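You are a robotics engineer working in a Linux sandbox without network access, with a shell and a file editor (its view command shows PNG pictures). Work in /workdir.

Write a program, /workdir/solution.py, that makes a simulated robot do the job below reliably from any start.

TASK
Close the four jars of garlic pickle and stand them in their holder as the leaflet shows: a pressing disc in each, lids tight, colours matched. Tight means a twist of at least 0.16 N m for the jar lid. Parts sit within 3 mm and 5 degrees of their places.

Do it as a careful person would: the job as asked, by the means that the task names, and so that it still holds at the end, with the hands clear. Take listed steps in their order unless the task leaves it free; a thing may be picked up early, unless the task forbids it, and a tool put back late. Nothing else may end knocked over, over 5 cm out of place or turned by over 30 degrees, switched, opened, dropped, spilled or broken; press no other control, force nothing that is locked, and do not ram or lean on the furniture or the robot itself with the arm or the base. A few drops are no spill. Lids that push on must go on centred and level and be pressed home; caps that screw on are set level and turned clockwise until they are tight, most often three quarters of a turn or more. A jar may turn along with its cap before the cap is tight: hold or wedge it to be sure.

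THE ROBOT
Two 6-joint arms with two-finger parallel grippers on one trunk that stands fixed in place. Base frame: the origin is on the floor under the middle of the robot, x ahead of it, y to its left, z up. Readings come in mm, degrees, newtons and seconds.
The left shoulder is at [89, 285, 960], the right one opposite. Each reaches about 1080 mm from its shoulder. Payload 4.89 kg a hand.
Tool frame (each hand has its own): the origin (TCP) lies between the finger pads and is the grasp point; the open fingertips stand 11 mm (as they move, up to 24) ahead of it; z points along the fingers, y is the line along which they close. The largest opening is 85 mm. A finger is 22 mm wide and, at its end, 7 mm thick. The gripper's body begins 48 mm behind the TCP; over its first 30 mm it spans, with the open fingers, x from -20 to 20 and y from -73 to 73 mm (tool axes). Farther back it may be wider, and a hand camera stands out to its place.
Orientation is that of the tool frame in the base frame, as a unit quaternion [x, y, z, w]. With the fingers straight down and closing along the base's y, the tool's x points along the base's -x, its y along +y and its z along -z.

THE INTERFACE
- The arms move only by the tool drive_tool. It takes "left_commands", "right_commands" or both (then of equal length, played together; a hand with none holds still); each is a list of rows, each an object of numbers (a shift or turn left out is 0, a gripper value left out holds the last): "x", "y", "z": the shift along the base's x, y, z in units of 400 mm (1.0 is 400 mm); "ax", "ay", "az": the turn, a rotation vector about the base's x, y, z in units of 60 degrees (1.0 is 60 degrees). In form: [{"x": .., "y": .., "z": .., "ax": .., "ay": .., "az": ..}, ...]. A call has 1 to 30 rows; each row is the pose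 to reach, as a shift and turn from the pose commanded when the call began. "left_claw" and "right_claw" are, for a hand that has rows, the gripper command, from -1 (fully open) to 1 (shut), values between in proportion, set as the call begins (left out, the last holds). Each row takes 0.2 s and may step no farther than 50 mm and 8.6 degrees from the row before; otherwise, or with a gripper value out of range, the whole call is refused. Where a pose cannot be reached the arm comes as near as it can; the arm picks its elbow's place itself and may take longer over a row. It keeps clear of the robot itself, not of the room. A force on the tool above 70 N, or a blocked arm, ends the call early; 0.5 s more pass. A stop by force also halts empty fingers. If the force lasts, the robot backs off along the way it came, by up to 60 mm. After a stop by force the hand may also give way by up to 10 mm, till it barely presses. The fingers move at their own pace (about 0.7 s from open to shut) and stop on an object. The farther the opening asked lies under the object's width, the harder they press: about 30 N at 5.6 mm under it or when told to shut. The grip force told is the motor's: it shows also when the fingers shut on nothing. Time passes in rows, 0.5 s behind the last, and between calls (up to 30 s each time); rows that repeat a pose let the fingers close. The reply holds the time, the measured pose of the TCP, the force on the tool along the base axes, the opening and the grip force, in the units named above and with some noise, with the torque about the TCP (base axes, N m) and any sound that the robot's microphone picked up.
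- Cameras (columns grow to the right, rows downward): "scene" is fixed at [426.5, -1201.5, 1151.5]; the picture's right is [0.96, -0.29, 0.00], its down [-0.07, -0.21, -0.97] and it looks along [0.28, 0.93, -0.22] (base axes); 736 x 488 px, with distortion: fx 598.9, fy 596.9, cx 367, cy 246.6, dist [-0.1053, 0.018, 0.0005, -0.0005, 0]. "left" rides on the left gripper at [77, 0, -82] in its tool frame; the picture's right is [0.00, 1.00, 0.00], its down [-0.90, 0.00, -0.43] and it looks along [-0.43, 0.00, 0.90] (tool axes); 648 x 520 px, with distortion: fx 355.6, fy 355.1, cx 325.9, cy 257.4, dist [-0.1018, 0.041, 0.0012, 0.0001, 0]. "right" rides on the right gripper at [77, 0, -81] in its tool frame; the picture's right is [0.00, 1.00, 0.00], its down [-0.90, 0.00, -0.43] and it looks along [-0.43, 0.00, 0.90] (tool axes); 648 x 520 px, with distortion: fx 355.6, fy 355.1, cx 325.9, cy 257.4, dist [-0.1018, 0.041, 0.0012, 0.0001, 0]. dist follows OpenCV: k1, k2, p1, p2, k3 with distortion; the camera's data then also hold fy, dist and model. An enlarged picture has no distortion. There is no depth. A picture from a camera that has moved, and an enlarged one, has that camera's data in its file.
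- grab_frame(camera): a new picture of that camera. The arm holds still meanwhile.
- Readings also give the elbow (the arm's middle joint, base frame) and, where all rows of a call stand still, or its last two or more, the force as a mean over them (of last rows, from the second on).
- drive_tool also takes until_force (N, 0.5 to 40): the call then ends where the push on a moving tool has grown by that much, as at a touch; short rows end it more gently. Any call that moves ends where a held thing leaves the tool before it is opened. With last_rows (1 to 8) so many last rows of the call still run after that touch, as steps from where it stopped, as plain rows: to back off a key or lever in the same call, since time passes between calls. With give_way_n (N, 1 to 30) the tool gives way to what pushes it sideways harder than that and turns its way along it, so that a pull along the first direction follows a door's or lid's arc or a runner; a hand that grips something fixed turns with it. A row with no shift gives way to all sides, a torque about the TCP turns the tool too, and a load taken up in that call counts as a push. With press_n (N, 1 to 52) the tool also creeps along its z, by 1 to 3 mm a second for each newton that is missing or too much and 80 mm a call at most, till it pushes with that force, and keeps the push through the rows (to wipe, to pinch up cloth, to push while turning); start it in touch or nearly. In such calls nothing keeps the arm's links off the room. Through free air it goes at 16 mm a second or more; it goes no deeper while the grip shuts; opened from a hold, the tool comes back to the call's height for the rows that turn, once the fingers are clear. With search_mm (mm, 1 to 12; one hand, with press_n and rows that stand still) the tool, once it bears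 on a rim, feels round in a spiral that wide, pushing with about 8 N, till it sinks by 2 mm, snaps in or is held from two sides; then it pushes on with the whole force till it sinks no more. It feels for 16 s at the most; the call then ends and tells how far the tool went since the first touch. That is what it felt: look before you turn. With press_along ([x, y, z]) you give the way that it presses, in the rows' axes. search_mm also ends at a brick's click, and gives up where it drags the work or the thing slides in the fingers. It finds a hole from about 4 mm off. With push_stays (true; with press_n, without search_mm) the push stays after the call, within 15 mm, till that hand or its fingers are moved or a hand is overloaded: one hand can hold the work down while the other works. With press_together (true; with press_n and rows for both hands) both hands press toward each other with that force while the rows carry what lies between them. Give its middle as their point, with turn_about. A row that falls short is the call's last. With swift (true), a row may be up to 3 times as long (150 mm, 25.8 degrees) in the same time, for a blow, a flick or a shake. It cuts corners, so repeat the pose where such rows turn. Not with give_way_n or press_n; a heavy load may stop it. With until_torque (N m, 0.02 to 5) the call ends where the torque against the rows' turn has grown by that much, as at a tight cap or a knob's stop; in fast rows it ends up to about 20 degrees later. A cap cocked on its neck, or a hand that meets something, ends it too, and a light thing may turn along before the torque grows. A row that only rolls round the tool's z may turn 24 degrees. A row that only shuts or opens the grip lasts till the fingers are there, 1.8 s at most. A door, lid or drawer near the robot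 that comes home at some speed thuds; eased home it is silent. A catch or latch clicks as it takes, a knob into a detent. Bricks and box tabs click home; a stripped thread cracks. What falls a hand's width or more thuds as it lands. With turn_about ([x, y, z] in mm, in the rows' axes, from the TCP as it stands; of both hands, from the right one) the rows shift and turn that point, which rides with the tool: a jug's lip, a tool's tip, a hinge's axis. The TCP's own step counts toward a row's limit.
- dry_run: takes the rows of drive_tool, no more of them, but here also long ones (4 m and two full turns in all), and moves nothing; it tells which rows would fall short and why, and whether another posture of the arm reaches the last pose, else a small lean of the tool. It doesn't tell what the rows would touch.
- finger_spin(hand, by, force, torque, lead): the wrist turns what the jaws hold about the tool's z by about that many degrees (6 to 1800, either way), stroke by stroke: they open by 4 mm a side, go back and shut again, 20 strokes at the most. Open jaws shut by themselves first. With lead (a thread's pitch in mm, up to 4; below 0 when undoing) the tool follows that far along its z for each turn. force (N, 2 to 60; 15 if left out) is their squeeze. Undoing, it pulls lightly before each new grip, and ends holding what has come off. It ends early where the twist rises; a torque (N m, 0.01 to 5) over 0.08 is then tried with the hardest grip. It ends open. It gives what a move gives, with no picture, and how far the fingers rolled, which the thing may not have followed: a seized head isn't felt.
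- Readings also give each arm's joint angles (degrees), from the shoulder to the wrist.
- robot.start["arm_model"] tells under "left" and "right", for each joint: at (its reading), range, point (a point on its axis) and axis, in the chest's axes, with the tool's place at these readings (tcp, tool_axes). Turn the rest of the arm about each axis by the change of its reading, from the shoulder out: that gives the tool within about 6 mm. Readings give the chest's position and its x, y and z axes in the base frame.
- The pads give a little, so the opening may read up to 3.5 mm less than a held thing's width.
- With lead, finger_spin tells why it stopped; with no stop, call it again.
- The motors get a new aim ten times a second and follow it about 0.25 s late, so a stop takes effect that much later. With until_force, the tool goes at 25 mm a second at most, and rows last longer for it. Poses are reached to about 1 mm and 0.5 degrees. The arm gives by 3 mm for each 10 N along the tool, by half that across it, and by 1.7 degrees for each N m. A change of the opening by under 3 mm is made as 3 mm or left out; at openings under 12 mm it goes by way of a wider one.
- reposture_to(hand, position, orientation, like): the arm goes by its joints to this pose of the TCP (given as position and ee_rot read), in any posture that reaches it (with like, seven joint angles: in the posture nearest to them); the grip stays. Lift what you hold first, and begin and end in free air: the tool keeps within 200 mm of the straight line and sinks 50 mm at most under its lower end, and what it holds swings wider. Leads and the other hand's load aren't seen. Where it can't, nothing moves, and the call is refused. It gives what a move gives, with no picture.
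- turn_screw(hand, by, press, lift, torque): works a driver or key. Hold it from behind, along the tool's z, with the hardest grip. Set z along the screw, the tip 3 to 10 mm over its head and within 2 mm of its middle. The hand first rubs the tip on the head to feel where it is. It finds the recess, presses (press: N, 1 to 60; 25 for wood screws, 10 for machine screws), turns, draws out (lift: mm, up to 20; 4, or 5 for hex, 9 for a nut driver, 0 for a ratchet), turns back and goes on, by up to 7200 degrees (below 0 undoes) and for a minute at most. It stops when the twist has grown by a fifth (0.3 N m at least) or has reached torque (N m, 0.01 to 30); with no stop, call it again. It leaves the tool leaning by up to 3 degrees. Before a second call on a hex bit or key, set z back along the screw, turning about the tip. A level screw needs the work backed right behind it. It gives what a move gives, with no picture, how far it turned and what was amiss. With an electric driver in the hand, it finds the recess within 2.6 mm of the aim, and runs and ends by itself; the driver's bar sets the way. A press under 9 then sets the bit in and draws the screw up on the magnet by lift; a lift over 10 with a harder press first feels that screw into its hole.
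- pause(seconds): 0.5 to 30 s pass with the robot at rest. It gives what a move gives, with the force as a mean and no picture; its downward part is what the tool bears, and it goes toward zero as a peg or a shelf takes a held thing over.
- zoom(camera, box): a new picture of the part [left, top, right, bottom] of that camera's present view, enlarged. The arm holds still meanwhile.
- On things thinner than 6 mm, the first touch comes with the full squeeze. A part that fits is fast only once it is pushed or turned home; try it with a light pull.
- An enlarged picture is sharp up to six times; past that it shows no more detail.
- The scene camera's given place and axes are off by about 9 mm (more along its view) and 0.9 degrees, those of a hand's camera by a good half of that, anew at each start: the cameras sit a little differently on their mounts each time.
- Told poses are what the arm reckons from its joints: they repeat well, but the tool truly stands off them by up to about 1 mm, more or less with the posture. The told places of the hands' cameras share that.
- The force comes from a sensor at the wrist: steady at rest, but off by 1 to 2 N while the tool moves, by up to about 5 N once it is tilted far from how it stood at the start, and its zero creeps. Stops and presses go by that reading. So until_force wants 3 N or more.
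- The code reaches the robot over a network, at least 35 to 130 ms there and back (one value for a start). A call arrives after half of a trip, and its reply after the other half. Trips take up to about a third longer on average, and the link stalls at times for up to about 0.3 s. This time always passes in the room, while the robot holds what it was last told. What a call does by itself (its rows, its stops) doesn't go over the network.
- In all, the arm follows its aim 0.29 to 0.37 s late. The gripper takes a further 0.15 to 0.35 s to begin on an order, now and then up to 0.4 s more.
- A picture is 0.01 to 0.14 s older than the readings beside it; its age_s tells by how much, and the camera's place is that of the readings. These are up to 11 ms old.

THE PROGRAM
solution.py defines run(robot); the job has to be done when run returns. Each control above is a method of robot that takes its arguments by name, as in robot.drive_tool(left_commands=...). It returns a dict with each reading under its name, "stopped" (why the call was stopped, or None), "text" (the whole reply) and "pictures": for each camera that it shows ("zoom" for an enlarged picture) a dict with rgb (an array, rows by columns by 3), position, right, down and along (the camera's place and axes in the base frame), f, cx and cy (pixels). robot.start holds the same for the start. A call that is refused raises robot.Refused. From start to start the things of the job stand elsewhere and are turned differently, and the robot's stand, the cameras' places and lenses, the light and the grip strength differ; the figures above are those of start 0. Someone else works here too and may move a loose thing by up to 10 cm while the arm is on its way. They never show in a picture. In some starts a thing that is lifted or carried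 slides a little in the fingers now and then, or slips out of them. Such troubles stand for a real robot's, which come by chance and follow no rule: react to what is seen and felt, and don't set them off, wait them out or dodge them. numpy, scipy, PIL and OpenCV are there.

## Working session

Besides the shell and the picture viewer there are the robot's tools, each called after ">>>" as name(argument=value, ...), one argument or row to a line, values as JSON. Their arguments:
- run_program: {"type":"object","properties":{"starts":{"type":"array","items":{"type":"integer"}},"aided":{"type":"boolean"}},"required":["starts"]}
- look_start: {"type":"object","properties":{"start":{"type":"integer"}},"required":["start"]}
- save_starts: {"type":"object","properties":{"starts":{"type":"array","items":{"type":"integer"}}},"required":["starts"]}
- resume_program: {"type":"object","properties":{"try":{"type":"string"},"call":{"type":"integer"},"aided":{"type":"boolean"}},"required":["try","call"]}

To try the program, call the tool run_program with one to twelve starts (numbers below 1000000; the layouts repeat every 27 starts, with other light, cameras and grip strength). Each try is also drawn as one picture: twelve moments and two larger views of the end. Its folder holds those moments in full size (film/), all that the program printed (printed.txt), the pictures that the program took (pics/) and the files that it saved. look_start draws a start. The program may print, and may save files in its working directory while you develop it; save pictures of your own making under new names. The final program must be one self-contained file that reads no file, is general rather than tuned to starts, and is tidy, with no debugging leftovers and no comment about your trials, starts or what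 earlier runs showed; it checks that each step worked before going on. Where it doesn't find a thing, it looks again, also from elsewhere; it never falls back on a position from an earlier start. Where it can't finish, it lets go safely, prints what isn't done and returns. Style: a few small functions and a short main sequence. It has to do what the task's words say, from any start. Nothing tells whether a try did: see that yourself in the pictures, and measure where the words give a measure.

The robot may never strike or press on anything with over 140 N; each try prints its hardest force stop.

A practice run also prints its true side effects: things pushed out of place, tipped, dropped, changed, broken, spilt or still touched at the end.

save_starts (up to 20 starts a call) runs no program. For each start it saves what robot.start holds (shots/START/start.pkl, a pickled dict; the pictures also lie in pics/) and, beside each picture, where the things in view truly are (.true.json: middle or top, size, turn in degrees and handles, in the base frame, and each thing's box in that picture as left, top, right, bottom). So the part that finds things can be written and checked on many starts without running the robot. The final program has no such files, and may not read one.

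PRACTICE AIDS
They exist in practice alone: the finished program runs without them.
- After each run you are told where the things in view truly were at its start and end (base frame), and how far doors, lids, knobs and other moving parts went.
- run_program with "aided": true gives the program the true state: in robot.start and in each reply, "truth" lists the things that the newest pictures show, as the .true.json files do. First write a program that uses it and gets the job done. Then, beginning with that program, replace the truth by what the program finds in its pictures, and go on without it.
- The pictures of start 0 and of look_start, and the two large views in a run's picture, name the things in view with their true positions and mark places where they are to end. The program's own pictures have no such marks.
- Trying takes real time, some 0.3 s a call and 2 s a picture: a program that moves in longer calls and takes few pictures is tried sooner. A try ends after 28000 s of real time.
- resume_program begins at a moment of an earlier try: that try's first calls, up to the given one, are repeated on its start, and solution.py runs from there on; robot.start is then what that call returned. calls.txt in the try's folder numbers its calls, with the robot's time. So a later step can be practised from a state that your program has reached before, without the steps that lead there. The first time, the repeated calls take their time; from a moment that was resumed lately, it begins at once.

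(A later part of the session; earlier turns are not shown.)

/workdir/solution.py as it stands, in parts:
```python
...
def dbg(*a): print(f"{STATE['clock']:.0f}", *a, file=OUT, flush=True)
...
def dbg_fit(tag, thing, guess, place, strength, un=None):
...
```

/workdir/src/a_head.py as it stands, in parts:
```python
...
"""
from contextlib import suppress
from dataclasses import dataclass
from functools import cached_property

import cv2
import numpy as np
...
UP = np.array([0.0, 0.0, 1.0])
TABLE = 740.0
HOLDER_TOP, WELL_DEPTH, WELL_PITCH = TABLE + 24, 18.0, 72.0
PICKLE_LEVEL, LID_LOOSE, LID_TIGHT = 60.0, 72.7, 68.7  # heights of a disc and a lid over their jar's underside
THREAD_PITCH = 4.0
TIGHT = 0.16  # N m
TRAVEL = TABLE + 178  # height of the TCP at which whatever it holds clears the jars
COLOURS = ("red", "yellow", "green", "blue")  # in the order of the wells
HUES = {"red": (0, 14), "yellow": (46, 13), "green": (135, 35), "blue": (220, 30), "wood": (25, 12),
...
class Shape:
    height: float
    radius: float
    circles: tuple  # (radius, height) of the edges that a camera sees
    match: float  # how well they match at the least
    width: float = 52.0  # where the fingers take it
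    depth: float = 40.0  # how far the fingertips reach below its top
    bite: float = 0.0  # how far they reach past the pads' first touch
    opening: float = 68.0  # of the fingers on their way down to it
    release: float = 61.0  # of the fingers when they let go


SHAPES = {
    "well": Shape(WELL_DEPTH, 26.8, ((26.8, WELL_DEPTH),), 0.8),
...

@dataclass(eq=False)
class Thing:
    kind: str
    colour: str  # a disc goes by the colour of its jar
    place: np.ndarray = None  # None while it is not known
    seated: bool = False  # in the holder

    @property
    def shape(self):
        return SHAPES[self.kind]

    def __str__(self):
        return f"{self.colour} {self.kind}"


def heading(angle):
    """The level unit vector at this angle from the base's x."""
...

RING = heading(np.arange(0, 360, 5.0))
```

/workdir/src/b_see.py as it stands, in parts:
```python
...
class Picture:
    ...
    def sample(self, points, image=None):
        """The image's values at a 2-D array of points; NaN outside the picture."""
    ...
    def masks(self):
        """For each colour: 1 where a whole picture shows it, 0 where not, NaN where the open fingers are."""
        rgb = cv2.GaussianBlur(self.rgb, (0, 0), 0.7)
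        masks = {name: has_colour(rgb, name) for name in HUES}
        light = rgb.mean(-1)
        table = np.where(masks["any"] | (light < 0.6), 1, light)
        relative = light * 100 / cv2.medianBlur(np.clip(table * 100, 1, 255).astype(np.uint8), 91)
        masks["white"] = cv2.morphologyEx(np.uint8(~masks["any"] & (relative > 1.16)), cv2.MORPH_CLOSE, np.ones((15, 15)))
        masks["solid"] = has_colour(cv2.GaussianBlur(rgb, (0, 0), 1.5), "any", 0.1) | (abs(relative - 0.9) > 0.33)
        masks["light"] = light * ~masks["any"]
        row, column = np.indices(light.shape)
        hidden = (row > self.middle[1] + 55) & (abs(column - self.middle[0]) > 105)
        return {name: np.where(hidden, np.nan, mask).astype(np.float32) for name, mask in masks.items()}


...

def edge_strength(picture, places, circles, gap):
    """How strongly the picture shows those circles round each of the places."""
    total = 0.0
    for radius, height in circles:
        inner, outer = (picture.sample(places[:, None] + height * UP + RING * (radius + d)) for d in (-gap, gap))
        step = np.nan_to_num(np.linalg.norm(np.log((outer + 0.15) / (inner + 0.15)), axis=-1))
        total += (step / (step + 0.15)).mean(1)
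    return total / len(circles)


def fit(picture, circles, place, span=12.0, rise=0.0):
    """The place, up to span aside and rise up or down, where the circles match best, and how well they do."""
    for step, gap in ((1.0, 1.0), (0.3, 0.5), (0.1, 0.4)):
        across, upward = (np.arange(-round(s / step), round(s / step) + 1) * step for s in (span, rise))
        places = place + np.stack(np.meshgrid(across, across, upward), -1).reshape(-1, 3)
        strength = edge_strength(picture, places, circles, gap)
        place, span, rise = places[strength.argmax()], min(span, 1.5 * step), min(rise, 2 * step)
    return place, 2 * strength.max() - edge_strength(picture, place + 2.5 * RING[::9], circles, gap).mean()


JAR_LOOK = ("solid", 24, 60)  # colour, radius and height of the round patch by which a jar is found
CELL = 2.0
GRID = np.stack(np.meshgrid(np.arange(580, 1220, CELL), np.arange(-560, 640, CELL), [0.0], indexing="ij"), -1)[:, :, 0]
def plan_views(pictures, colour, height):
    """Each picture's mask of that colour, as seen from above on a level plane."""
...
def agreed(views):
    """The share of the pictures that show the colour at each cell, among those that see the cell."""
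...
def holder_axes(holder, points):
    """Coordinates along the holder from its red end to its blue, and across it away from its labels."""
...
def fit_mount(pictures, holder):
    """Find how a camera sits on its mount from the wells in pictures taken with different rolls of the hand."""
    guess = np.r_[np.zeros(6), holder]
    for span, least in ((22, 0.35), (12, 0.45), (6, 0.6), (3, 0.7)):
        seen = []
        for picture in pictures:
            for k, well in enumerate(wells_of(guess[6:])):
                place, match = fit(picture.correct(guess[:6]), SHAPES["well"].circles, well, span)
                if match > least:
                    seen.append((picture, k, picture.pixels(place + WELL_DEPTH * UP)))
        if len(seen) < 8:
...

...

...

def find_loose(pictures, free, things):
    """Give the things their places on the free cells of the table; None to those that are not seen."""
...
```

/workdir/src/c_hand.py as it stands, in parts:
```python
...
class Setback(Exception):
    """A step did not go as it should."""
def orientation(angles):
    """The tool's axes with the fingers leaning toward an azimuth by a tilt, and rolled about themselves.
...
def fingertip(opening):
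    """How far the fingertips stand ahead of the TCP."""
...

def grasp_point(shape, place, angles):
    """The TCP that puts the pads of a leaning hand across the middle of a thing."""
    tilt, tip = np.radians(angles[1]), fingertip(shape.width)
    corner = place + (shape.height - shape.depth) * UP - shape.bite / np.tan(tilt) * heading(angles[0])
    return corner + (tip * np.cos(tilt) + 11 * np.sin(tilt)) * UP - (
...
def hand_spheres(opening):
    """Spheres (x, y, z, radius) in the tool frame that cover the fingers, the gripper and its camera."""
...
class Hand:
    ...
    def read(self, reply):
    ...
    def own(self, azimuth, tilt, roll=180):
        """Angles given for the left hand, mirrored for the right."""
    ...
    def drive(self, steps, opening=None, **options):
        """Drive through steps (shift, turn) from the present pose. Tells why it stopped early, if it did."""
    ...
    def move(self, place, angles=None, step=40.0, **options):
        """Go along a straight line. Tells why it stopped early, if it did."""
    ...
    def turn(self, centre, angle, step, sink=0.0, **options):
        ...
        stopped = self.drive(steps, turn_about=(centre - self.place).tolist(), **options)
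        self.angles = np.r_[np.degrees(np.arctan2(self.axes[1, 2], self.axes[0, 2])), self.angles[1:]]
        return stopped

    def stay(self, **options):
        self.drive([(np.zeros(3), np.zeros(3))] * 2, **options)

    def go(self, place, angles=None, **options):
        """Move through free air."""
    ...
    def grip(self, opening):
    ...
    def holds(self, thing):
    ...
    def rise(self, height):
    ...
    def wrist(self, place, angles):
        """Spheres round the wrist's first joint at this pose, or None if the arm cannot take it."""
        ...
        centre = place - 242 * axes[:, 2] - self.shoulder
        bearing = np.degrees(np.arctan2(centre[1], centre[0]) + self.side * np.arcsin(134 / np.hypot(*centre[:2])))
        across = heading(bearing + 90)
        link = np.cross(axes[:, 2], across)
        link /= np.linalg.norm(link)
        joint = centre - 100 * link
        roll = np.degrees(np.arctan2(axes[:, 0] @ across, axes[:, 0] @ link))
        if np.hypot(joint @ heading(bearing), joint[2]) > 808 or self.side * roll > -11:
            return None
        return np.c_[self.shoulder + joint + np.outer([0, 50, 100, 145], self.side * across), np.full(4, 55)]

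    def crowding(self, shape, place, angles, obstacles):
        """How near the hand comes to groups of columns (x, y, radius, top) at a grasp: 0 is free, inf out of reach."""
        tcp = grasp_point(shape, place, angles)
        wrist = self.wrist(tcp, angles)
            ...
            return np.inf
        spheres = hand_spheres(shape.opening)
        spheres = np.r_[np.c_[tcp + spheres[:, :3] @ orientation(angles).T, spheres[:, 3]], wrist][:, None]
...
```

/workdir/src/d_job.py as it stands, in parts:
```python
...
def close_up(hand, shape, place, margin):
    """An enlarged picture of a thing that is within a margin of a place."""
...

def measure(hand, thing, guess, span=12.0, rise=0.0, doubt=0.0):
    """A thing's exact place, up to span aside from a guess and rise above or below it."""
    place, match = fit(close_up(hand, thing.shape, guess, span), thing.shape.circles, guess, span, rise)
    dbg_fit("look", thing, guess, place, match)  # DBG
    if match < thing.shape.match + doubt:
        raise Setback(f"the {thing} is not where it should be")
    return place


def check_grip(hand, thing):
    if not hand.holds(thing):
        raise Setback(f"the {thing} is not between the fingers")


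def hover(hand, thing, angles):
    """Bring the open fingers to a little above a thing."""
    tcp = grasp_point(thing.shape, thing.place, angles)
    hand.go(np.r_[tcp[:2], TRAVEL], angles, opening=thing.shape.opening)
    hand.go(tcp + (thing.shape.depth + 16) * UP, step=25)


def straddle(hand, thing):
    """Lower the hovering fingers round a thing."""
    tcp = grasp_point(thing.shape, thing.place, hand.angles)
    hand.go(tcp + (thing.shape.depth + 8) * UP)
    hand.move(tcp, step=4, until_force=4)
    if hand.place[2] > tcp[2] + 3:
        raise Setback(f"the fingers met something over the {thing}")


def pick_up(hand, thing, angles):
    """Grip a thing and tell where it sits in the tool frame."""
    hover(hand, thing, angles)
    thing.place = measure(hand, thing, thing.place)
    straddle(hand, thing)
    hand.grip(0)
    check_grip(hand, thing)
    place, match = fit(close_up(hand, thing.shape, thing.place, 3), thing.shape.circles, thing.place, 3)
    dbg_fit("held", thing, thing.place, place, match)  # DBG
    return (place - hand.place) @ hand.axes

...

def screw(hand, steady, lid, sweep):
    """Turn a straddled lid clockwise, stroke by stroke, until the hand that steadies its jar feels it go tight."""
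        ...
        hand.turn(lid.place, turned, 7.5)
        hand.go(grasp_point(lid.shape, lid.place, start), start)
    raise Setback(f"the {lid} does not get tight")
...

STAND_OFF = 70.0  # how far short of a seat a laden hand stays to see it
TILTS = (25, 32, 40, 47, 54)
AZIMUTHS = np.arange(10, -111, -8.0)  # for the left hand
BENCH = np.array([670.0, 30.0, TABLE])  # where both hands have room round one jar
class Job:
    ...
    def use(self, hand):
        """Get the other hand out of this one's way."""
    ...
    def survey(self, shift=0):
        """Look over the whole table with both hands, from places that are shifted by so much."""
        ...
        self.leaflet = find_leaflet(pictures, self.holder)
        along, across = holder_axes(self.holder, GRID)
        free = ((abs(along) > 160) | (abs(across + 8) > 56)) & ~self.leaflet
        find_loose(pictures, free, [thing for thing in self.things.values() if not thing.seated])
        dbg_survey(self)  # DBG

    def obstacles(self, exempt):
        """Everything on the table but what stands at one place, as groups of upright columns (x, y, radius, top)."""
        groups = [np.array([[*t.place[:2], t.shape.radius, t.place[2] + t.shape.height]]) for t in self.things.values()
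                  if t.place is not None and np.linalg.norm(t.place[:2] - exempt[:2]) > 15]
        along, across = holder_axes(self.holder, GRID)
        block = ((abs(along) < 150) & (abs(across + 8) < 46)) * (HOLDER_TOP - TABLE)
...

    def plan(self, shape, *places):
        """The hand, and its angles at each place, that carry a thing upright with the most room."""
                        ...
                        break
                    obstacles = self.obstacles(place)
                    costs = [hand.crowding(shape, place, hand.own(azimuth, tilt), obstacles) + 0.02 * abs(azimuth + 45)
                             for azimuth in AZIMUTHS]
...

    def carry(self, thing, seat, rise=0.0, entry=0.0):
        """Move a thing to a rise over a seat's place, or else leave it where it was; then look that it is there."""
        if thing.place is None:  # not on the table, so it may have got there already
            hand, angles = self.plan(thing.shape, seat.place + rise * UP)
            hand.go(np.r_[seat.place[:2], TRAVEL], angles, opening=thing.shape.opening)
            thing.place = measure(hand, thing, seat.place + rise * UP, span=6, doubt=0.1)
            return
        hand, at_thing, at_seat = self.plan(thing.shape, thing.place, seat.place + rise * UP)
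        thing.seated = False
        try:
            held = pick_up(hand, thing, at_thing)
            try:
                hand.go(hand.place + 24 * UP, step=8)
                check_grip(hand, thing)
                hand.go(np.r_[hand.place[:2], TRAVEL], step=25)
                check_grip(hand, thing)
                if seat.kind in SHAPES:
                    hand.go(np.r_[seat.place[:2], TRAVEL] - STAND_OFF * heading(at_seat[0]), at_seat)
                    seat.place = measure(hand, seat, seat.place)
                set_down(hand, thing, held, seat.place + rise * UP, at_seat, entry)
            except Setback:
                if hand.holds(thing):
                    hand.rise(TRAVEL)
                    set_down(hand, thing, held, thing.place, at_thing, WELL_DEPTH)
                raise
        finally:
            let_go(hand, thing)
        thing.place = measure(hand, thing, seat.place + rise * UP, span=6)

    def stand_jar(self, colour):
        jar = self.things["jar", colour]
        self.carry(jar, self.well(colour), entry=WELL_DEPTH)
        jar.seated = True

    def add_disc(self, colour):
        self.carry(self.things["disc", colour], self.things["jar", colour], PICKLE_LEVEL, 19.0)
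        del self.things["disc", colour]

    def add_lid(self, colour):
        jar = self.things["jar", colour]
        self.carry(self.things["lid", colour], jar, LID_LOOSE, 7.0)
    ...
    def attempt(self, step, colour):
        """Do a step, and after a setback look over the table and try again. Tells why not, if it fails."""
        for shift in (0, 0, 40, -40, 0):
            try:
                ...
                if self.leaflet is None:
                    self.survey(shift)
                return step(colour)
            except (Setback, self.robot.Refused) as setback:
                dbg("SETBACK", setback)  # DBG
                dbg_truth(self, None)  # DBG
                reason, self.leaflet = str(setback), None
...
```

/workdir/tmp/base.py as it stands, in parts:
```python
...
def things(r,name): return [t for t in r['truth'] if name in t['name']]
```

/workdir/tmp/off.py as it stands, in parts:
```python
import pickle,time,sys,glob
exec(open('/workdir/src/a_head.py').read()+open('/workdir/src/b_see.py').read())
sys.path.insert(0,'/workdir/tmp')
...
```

```bash
cd /workdir; cp -r src tmp/src_023; python3 - <<'E'
import re
def sub(s,a,b,n=1):
    assert s.count(a)>=1,a
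    return s.replace(a,b)
s=open('src/a_head.py').read()
s=sub(s,"from contextlib import suppress\nfrom dataclasses import dataclass","from contextlib import contextmanager, suppress\nfrom dataclasses import dataclass, replace")
s=sub(s,"from functools import cached_property\n","from functools import cached_property\nfrom itertools import product\n")
s=sub(s,"THREAD_PITCH = 4.0\n","LABEL, WAIST = 31.5, 42.0  # heights on a jar of its label's middle, and of the grip that sets it upright\nTHREAD_PITCH = 4.0\n")
s=sub(s,"# (radius, height) of the edges that a camera sees","# (radius, height, weight) of the edges that a camera sees; a weight below 0 where it sees none")
a=s.index('SHAPES = {'); b=s.index('@dataclass(eq=False)')
s=s[:a]+'''NECK = ((19.0, 66.0, 1), (19.2, 79.0, 1), (21.6, 79.0, 1))
SHAPES = {
    "well": Shape(WELL_DEPTH, 26.8, ((26.8, WELL_DEPTH, 1),), 0.8),
    "jar": Shape(79.0, 26.0, (*NECK, (26.0, 58.5, 1)), 0.58),
    "packed jar": Shape(79.0, 26.0, (*NECK, (26.0, 56.0, 2), (28.0, 56.0, -2)), 0.42),  # with its disc
    "capped jar": Shape(86.2, 26.0, ((24.9, 86.2, 1),), 0.8, depth=47.0),  # its lid is set on but not turned
    "closed jar": Shape(82.2, 26.0, ((24.9, 82.2, 1),), 0.8, depth=43.0),
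    "disc": Shape(18.0, 17.5, ((17.6, 3.0, 1), (5.9, 18.0, 1)), 0.64, 12.0, 8.0, 2.8, 28.0, 16.0),
    "lid": Shape(13.5, 25.0, ((24.9, 13.5, 1),), 0.8, 50.0, 11.5, 2.8, 64.0, 59.0),
}


'''+s[b:]
s=sub(s,"    seated: bool = False  # in the holder\n","    seated: bool = False  # in the holder\n    axis: np.ndarray = None  # of a jar that has fallen over, toward its mouth\n    doubtful: bool = False  # its mouth may be at the other end\n")
s=sub(s,'''RING = heading''','''def azimuth_of(vector):
    return np.degrees(np.arctan2(vector[1], vector[0]))


def unit(vectors):
    return vectors / np.linalg.norm(vectors, axis=-1, keepdims=True)


RING = heading''')
open('src/a_head.py','w').write(s)

s=open('src/b_see.py').read()
s=sub(s,'''        masks["light"] = light * ~masks["any"]
''','''        masks["light"] = light * ~masks["any"]
        slope = np.hypot(*np.gradient(np.log(light + 0.15)))
        masks["edges"] = slope / (slope + 0.02)
''')
a=s.index('def edge_strength'); b=s.index('JAR_LOOK =')
s=s[:a]+'''def edge_strength(picture, places, circles, gap):
    """How strongly the picture shows those circles round each of the places."""
    total = 0.0
    for radius, height, weight in circles:
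        inner, outer = (picture.sample(places[:, None] + height * UP + RING * (radius + d)) for d in (-gap, gap))
        step = np.nan_to_num(np.linalg.norm(np.log((outer + 0.15) / (inner + 0.15)), axis=-1))
        total += weight * (step / (step + 0.15)).mean(1)
    return total / sum(max(weight, 0) for _, _, weight in circles)


def fit(picture, circles, place, room):
    """Where the circles match best and how well, within a room (across the picture, along it, up) round a place."""
    along = unit(np.cross(UP, picture.axes[:, 0]))
    for step, gap in ((1.0, 1.0), (0.3, 0.5), (0.1, 0.4)):
        shifts = np.stack(np.meshgrid(*(np.arange(-n, n + 1) * step for n in np.round(np.divide(room, step)))), -1)
        places = place + shifts.reshape(-1, 3) @ [np.cross(along, UP), along, UP]
        strength = edge_strength(picture, places, circles, gap)
        place, room = places[strength.argmax()], np.minimum(room, np.array([1.5, 1.5, 2]) * step)
    return place, 2 * strength.max() - edge_strength(picture, place + 2.5 * RING[::9], circles, gap).mean()


'''+s[b:]
s=sub(s,'SHAPES["well"].circles, well, span)','SHAPES["well"].circles, well, (span, span, 0))')
a=s.index('def find_loose')
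s=s[:a]+'''def on_rings(pictures, mask, labels, axes, radius, heights):
    """How much of a mask the pictures show on rings round jars that have their labels and axes so."""
    values = []
    for picture in pictures:
        aside = unit(np.cross(axes, picture.place - labels))
        arc = radius * RING[[-13, -7, 0, 7, 13], :2] @ np.stack([np.cross(aside, axes), aside], 1)
        values += [picture.sample((labels + (h - LABEL) * axes)[:, None] + arc, picture.masks[mask]) for h in heights]
    values = np.hstack(values)
    return np.nansum(values, 1) / np.maximum(np.isfinite(values).sum(1), 5 * len(heights) * min(len(pictures), 3))


def banding(pictures, colour, labels, axes):
    """How well the pictures show a label's two stripes, the pale band between them and the pickle beyond."""
    stripes, between, pickle = (on_rings(pictures, mask, labels, axes, 26, heights) for mask, heights in (
        (colour, (17, 23.5, 39.5, 46)), (colour, (28, 35)), ("solid", (9, 54))))
    return (stripes - between) * pickle


def find_fallen(pictures, free, jar):
    """Give a jar its place and axis if it lies or leans on the free cells, by refining many guesses."""
    jar.axis, chance = None, np.random.default_rng(0)
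    cells = GRID[free & (agreed(plan_views(pictures, jar.colour, TABLE + 45)) > 0.4)]
    if not len(cells):
        return
    labels = chance.choice(cells, 12000) + np.outer(TABLE + 26 + abs(chance.normal(0, 15, 12000)), UP)
    axes = unit(chance.normal(0, (1, 1, 0.4), labels.shape))
    for spread in np.geomspace(5, 0.3, 13):
        scores = banding(pictures, jar.colour, labels, axes)
        best = np.argsort(-scores)[:40].repeat(25)
        label, axis = labels[best[0]], axes[best[0]]
        labels = labels[best] + chance.normal(0, spread, (len(best), 3))
        axes = unit(axes[best] + chance.normal(0, spread / 30, labels.shape))
    mouths = on_rings(pictures, "edges" if jar.kind == "jar" else jar.colour, label, np.array([axis, -axis]), 21.6,
                      (70, 74, 78))
    dbg("  fallen?", jar, f"{scores.max():.2f}", label, (axis * 100).round(), (mouths * 100).round())  # DBG
    if scores.max() > 0.55 and abs(axis[2]) < 0.9:
        jar.axis, jar.doubtful = axis if mouths[0] > mouths[1] else -axis, np.ptp(mouths) < 0.12
        jar.place = label - LABEL * jar.axis


'''+s[a:]
open('src/b_see.py','w').write(s)

s=open('src/c_hand.py').read()
s=sub(s,'''def grasp_point(shape, place, angles):
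    """The TCP that puts the pads of a leaning hand across the middle of a thing."""
    tilt, tip = np.radians(angles[1]), fingertip(shape.width)
    corner = place +''','''def grasp_point(thing, angles):
    """The TCP that puts the pads of a leaning hand across the middle of a thing."""
    if thing.axis is not None:
        return thing.place + WAIST * thing.axis - 4 * orientation(angles)[:, 2]
    shape, tilt, tip = thing.shape, np.radians(angles[1]), fingertip(thing.shape.width)
    corner = thing.place +''')
s=sub(s,"np.r_[np.degrees(np.arctan2(self.axes[1, 2], self.axes[0, 2])), self.angles[1:]]","np.r_[azimuth_of(self.axes[:, 2]), self.angles[1:]]")
s=sub(s,'''    def stay(self, **options):
        self.drive([(np.zeros(3), np.zeros(3))] * 2, **options)
''','''    def press(self, **options):
        self.drive([(np.zeros(3), np.zeros(3))] * 8, press_n=9, press_along=[0, 0, -1], **options)
''')
s=sub(s,"bearing = np.degrees(np.arctan2(centre[1], centre[0]) + self.side * np.arcsin(134 / np.hypot(*centre[:2])))","bearing = azimuth_of(centre) + self.side * np.degrees(np.arcsin(134 / np.hypot(*centre[:2])))")
s=sub(s,'''        link = np.cross(axes[:, 2], across)
        link /= np.linalg.norm(link)
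''','''        link = unit(np.cross(axes[:, 2], across))
''')
s=sub(s,'''        roll = np.degrees(np.arctan2(axes[:, 0] @ across, axes[:, 0] @ link))
        if np.hypot(joint @ heading(bearing), joint[2]) > 808 or self.side * roll > -11:
''','''        roll = azimuth_of([axes[:, 0] @ link, axes[:, 0] @ across])
        roll += 360 * round((angles[0] - roll) / 360)  # as far as the last joint is wound
        if np.hypot(joint @ heading(bearing), joint[2]) > 808 or not -349 < self.side * roll < -11:
''')
s=sub(s,"def crowding(self, shape, place, angles, obstacles):","def crowding(self, thing, angles, obstacles):")
s=sub(s,"tcp = grasp_point(shape, place, angles)","tcp = grasp_point(thing, angles)")
s=sub(s,"hand_spheres(shape.opening)","hand_spheres(thing.shape.opening)")
open('src/c_hand.py','w').write(s)

s=open('src/d_job.py').read()
a=s.index('def measure'); b=s.index('def screw')
s=s[:a]+'''def measure(hand, thing, guess, span=12.0, rise=0.0, doubt=0.0):
    """A thing's exact place, up to span aside from a guess and rise above or below it."""
    place, match = fit(close_up(hand, thing.shape, guess, span), thing.shape.circles, guess, (span, span, rise))
    dbg_fit("look", thing, guess, place, match)  # DBG
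    if match < thing.shape.match + doubt:
        raise Setback(f"the {thing} is not where it should be")
    return place


def check_grip(hand, thing):
    if not hand.holds(thing):
        raise Setback(f"the {thing} is not between the fingers")


def hover(hand, thing, angles):
    """Bring the open fingers to a little above a thing."""
    tcp = grasp_point(thing, angles)
    hand.go(np.r_[tcp[:2], TRAVEL], angles, opening=thing.shape.opening)
    hand.go(tcp + (thing.shape.depth + 16) * UP, step=25)


def straddle(hand, thing):
    """Lower the hovering fingers round a thing."""
    tcp = grasp_point(thing, hand.angles)
    hand.go(tcp + (thing.shape.depth + 8) * UP)
    hand.move(tcp, step=4, until_force=4)
    if hand.place[2] > tcp[2] + 3:
        raise Setback(f"the fingers met something over the {thing}")


@contextmanager
def holding(hand, thing):
    """Grip the thing under the hovering hand; in the end let go of it where it rests, whatever has happened."""
    try:
        straddle(hand, thing)
        hand.grip(0)
        check_grip(hand, thing)
        yield
    except Setback:
        if hand.holds(thing):
            hand.move(np.r_[hand.place[:2], TABLE + 20], step=4, until_force=4)
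        raise
    finally:
        hand.grip(thing.shape.release)
        hand.move(hand.place + (thing.shape.depth + 6) * UP, step=10)
        hand.rise(TRAVEL)


def lift(hand, thing):
    hand.go(hand.place + 24 * UP, step=8)
    check_grip(hand, thing)
    hand.go(np.r_[hand.place[:2], TRAVEL], step=25)
    check_grip(hand, thing)


def as_gripped(hand, thing):
    """Where a thing sits in the tool frame once the closing fingers have centred it."""
    place, match = fit(close_up(hand, thing.shape, thing.place, 3), thing.shape.circles, thing.place, (3, 0.7, 0))
    dbg_fit("held", thing, thing.place, place, match)  # DBG
    return (place - hand.place) @ hand.axes


def as_slid(hand, thing, held):
    """Where a thing sits in the tool frame now, for it may have slid between the fingers."""
    check_grip(hand, thing)
    guess = hand.place + hand.axes @ held
    picture = close_up(hand, thing.shape, guess, 10)
    unmoved = fit(picture, thing.shape.circles, guess, (0.3, 0.3, 0))[1]
    place, match = max((fit(picture, thing.shape.circles, guess - 11 * UP, (0.4, along, 19)) for along in (0.3, 8)),
                       key=lambda found: found[1])
    dbg_fit("held", thing, guess, place if match > unmoved + 0.08 else guess, match, unmoved)  # DBG
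    return (place - hand.place) @ hand.axes if match > unmoved + 0.08 else held


def look_at_seat(hand, thing, held, seat, angles):
    """Measure a seat from as far short of it as lets the camera see it past what the hand holds."""
    axes, ahead = orientation(angles), heading(angles[0])
    camera = axes @ hand.CAMERA
    edges = axes @ held + thing.shape.radius * ahead + np.outer([0, thing.shape.height], UP) - camera
    drop = hand.place[2] + camera[2] - seat.place[2] - seat.shape.height
    short = camera @ ahead + max(edges @ ahead / -edges[:, 2]) * drop + seat.shape.radius + 16
    hand.go(np.r_[seat.place[:2], hand.place[2]] - short * ahead, angles)
    seat.place = measure(hand, seat, seat.place, span=15)


def set_down(hand, thing, held, place, angles, entry):
    """Lower what the hand holds to a place; over the last entry mm it has to fit."""
    hand.go(np.r_[(place - orientation(angles) @ held)[:2], hand.place[2]], angles)
    held = as_slid(hand, thing, held)
    tcp = place - orientation(angles) @ held
    hand.go(tcp + (entry + 10) * UP, step=25)
    hand.move(tcp - 4 * UP, step=2.2, until_force=4)
    dbg("down", thing, hand.place - tcp, hand.force)  # DBG
    for easing in ({}, {"search_mm": 4}, {}):
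        if hand.place[2] < tcp[2] + 2:
            return
        hand.press(**easing)
        dbg("searched", easing, hand.place - tcp, hand.force)  # DBG
        if (hand.place + hand.axes @ as_slid(hand, thing, held) - place)[2] < 1 + entry / 4:
            return
    raise Setback(f"the {thing} does not go down")


'''+s[b:]
s=sub(s,"grasp_point(lid.shape, lid.place, start)","grasp_point(lid, start)")
s=sub(s,'STAND_OFF = 70.0  # how far short of a seat a laden hand stays to see it\n','')
s=sub(s,'''        free = ((abs(along) > 160) | (abs(across + 8) > 56)) & ~self.leaflet
        find_loose(pictures, free, [thing for thing in self.things.values() if not thing.seated])
''','''        free = ((abs(along) > 160) | (abs(across + 8) > 56)) & ~self.leaflet
        loose = [thing for thing in self.things.values() if not thing.seated]
        for jar in loose:
            if jar.kind.endswith("jar"):
                find_fallen(pictures, ~self.leaflet, jar)
            if jar.axis is not None:
                free &= np.linalg.norm((GRID - jar.place - LABEL * jar.axis)[..., :2], axis=-1) > 35
        find_loose(pictures, free, [thing for thing in loose if thing.axis is None])
''')
a=s.index('    def obstacles'); b=s.index('        along, across = holder_axes(self.holder, GRID)\n        block')
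s=s[:a]+'''    def obstacles(self, exempt):
        """Everything on the table but what stands at one place, as groups of upright columns (x, y, radius, top)."""
        groups = [np.array([[*t.place[:2], t.shape.radius, t.place[2] + t.shape.height]]) for t in self.things.values()
                  if t.place is not None and np.linalg.norm(t.place[:2] - exempt[:2]) > 15]
'''+s[b:]
s=sub(s,"def plan(self, shape, *places):","def plan(self, thing, *places):")
s=sub(s,'''                    obstacles = self.obstacles(place)
                    costs = [hand.crowding(shape, place, hand.own(azimuth, tilt), obstacles) + 0.02''','''                    obstacles, there = self.obstacles(place), replace(thing, place=place)
                    costs = [hand.crowding(there, hand.own(azimuth, tilt), obstacles) + 0.02''')
a=s.index('    def carry'); b=s.index('    def stand_jar')
s=s[:a]+'''    def carry(self, thing, seat, rise=0.0, entry=0.0):
        """Move a thing to a rise over a seat's place, or else leave it where it was; then look that it is there."""
        if thing.place is None:  # not on the table, so it may have got there already
            hand, angles = self.plan(thing, seat.place + rise * UP)
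            hand.go(np.r_[seat.place[:2], TRAVEL], angles, opening=thing.shape.opening)
            thing.place = measure(hand, thing, seat.place + rise * UP, span=6, doubt=0.1)
            return
        hand, at_thing, at_seat = self.plan(thing, thing.place, seat.place + rise * UP)
        hover(hand, thing, at_thing)
        thing.place = measure(hand, thing, thing.place)
        with holding(hand, thing):
            thing.seated, held = False, as_gripped(hand, thing)
            try:
                lift(hand, thing)
                held = as_slid(hand, thing, held)
                hand.rise(OVER_JARS - (hand.axes @ held)[2])
                if seat.kind in SHAPES:
                    look_at_seat(hand, thing, held, seat, at_seat)
                set_down(hand, thing, held, seat.place + rise * UP, at_seat, entry)
            except Setback:
                if hand.holds(thing):
                    hand.rise(max(TRAVEL, OVER_JARS - (hand.axes @ held)[2]))
                    set_down(hand, thing, held, thing.place, at_thing, WELL_DEPTH)
                raise
        thing.place = measure(hand, thing, seat.place + rise * UP, span=6)

    def plan_righting(self, jar):
        """The hand, its angles at a fallen jar and its tilt on the bench, and whether the jar then stands."""
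        sure = not jar.doubtful or np.linalg.norm((jar.place - BENCH)[:2]) < 60
        best, obstacles = (np.inf,), self.obstacles(jar.place)
        for hand, end, tilt in product(self.hands, (1, -1), range(-50, 50, 5)):
            fall, azimuth = np.degrees(np.arccos(end * jar.axis[2])), hand.side * azimuth_of(end * jar.axis)
            stands = sure and end == 1 and 25 <= tilt + fall <= 72
            for turns in (0, 1):
                angles = hand.own(azimuth - 360 * turns, tilt)
                if hand.wrist(np.r_[BENCH[:2], TRAVEL], angles * [1, 0, 1]) is not None:
                    cost = hand.crowding(jar, angles, obstacles) + (abs(tilt + fall - 55) if stands else 150 + abs(tilt))
                    if cost < best[0]:
                        best = (cost, hand, angles, tilt + fall - (0 if stands else 90), stands)
        if best[0] == np.inf:
            raise Setback(f"the fallen {jar} is out of reach")
        dbg("righting", round(best[0], 1), best[1].name, *best[2:])  # DBG
        self.use(best[1])
        return best[1:]

    def right_jar(self, jar):
        """Stand a fallen jar on the bench, or lay it there if the hand cannot turn it up from how it lies."""
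        hand, angles, tilt, stands = self.plan_righting(jar)
        above = np.r_[BENCH[:2], TRAVEL]
        hand.go(above, hand.own(-45, 0))
        hand.go(above, angles * [1, 0, 1])
        hover(hand, jar, angles)
        score = banding([hand.picture()], jar.colour, jar.place + LABEL * jar.axis, jar.axis[None])[0]
        dbg("banding", round(float(score), 2))  # DBG
        if score < 0.3:
            raise Setback(f"the fallen {jar} has moved")
        with holding(hand, jar):
            lift(hand, jar)
            for angles in (angles * [1, 0, 1], hand.own(-40, 0), hand.own(-40, tilt)):
                hand.go(above, angles)
                check_grip(hand, jar)
            hand.go(BENCH + (WAIST + 40) * UP, step=25)
            hand.move(BENCH + 22 * UP, step=3, until_force=5)
            dbg("righted", hand.place, hand.force)  # DBG
        hand.go(hand.place, hand.own(-40, TILTS[0]))
        if not stands:
            raise Setback(f"the {jar} lies on its side")
        jar.place, jar.axis = BENCH, None

'''+s[b:]
s=sub(s,'''        self.carry(self.things["disc", colour], self.things["jar", colour], PICKLE_LEVEL, 19.0)
        del self.things["disc", colour]
''','''        jar = self.things["jar", colour]
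        self.carry(self.things["disc", colour], jar, PICKLE_LEVEL, 19.0)
        del self.things["disc", colour]
        jar.kind = "packed jar"
''')
s=sub(s,'''                    self.survey(shift)
''','''                    self.survey(shift)
                for jar in self.things.values():
                    if jar.axis is not None:
                        self.right_jar(jar)
''')
s=sub(s,"(0, 0, 40, -40, 0)","(0, 0, 0, 40, -40, 0, 40)")
open('src/d_job.py','w').write(s)
s=open('src/a_head.py').read()
s=sub(s,"TRAVEL = TABLE + 178  # height of the TCP at which whatever it holds clears the jars\n","TRAVEL, OVER_JARS = TABLE + 178, TABLE + 112  # heights at which the TCP and what it holds clear the jars\n")
open('src/a_head.py','w').write(s)
E
./build.sh; python3 -m pyflakes solution.py 2>/dev/null | head
```

```text
957 solution.py
```

```bash
cd /workdir; ls; ls src; cat build.sh; wc -l src/*
```

```text
build.sh
pics
runs
shots
solution.py
src
start0
tmp
a_head.py
b_see.py
c_hand.py
d_job.py
z_dbg.py
#!/bin/bash
cd /workdir
if [ "$1" = final ]; then cat src/[a-y]_*.py | grep -v '# DBG$' > solution.py; else cat src/[a-z]_*.py > solution.py; fi
python3 -m py_compile solution.py && rm -rf __pycache__ && wc -l solution.py
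   84 src/a_head.py
  253 src/b_see.py
  165 src/c_hand.py
  411 src/d_job.py
   44 src/z_dbg.py
  957 total
```

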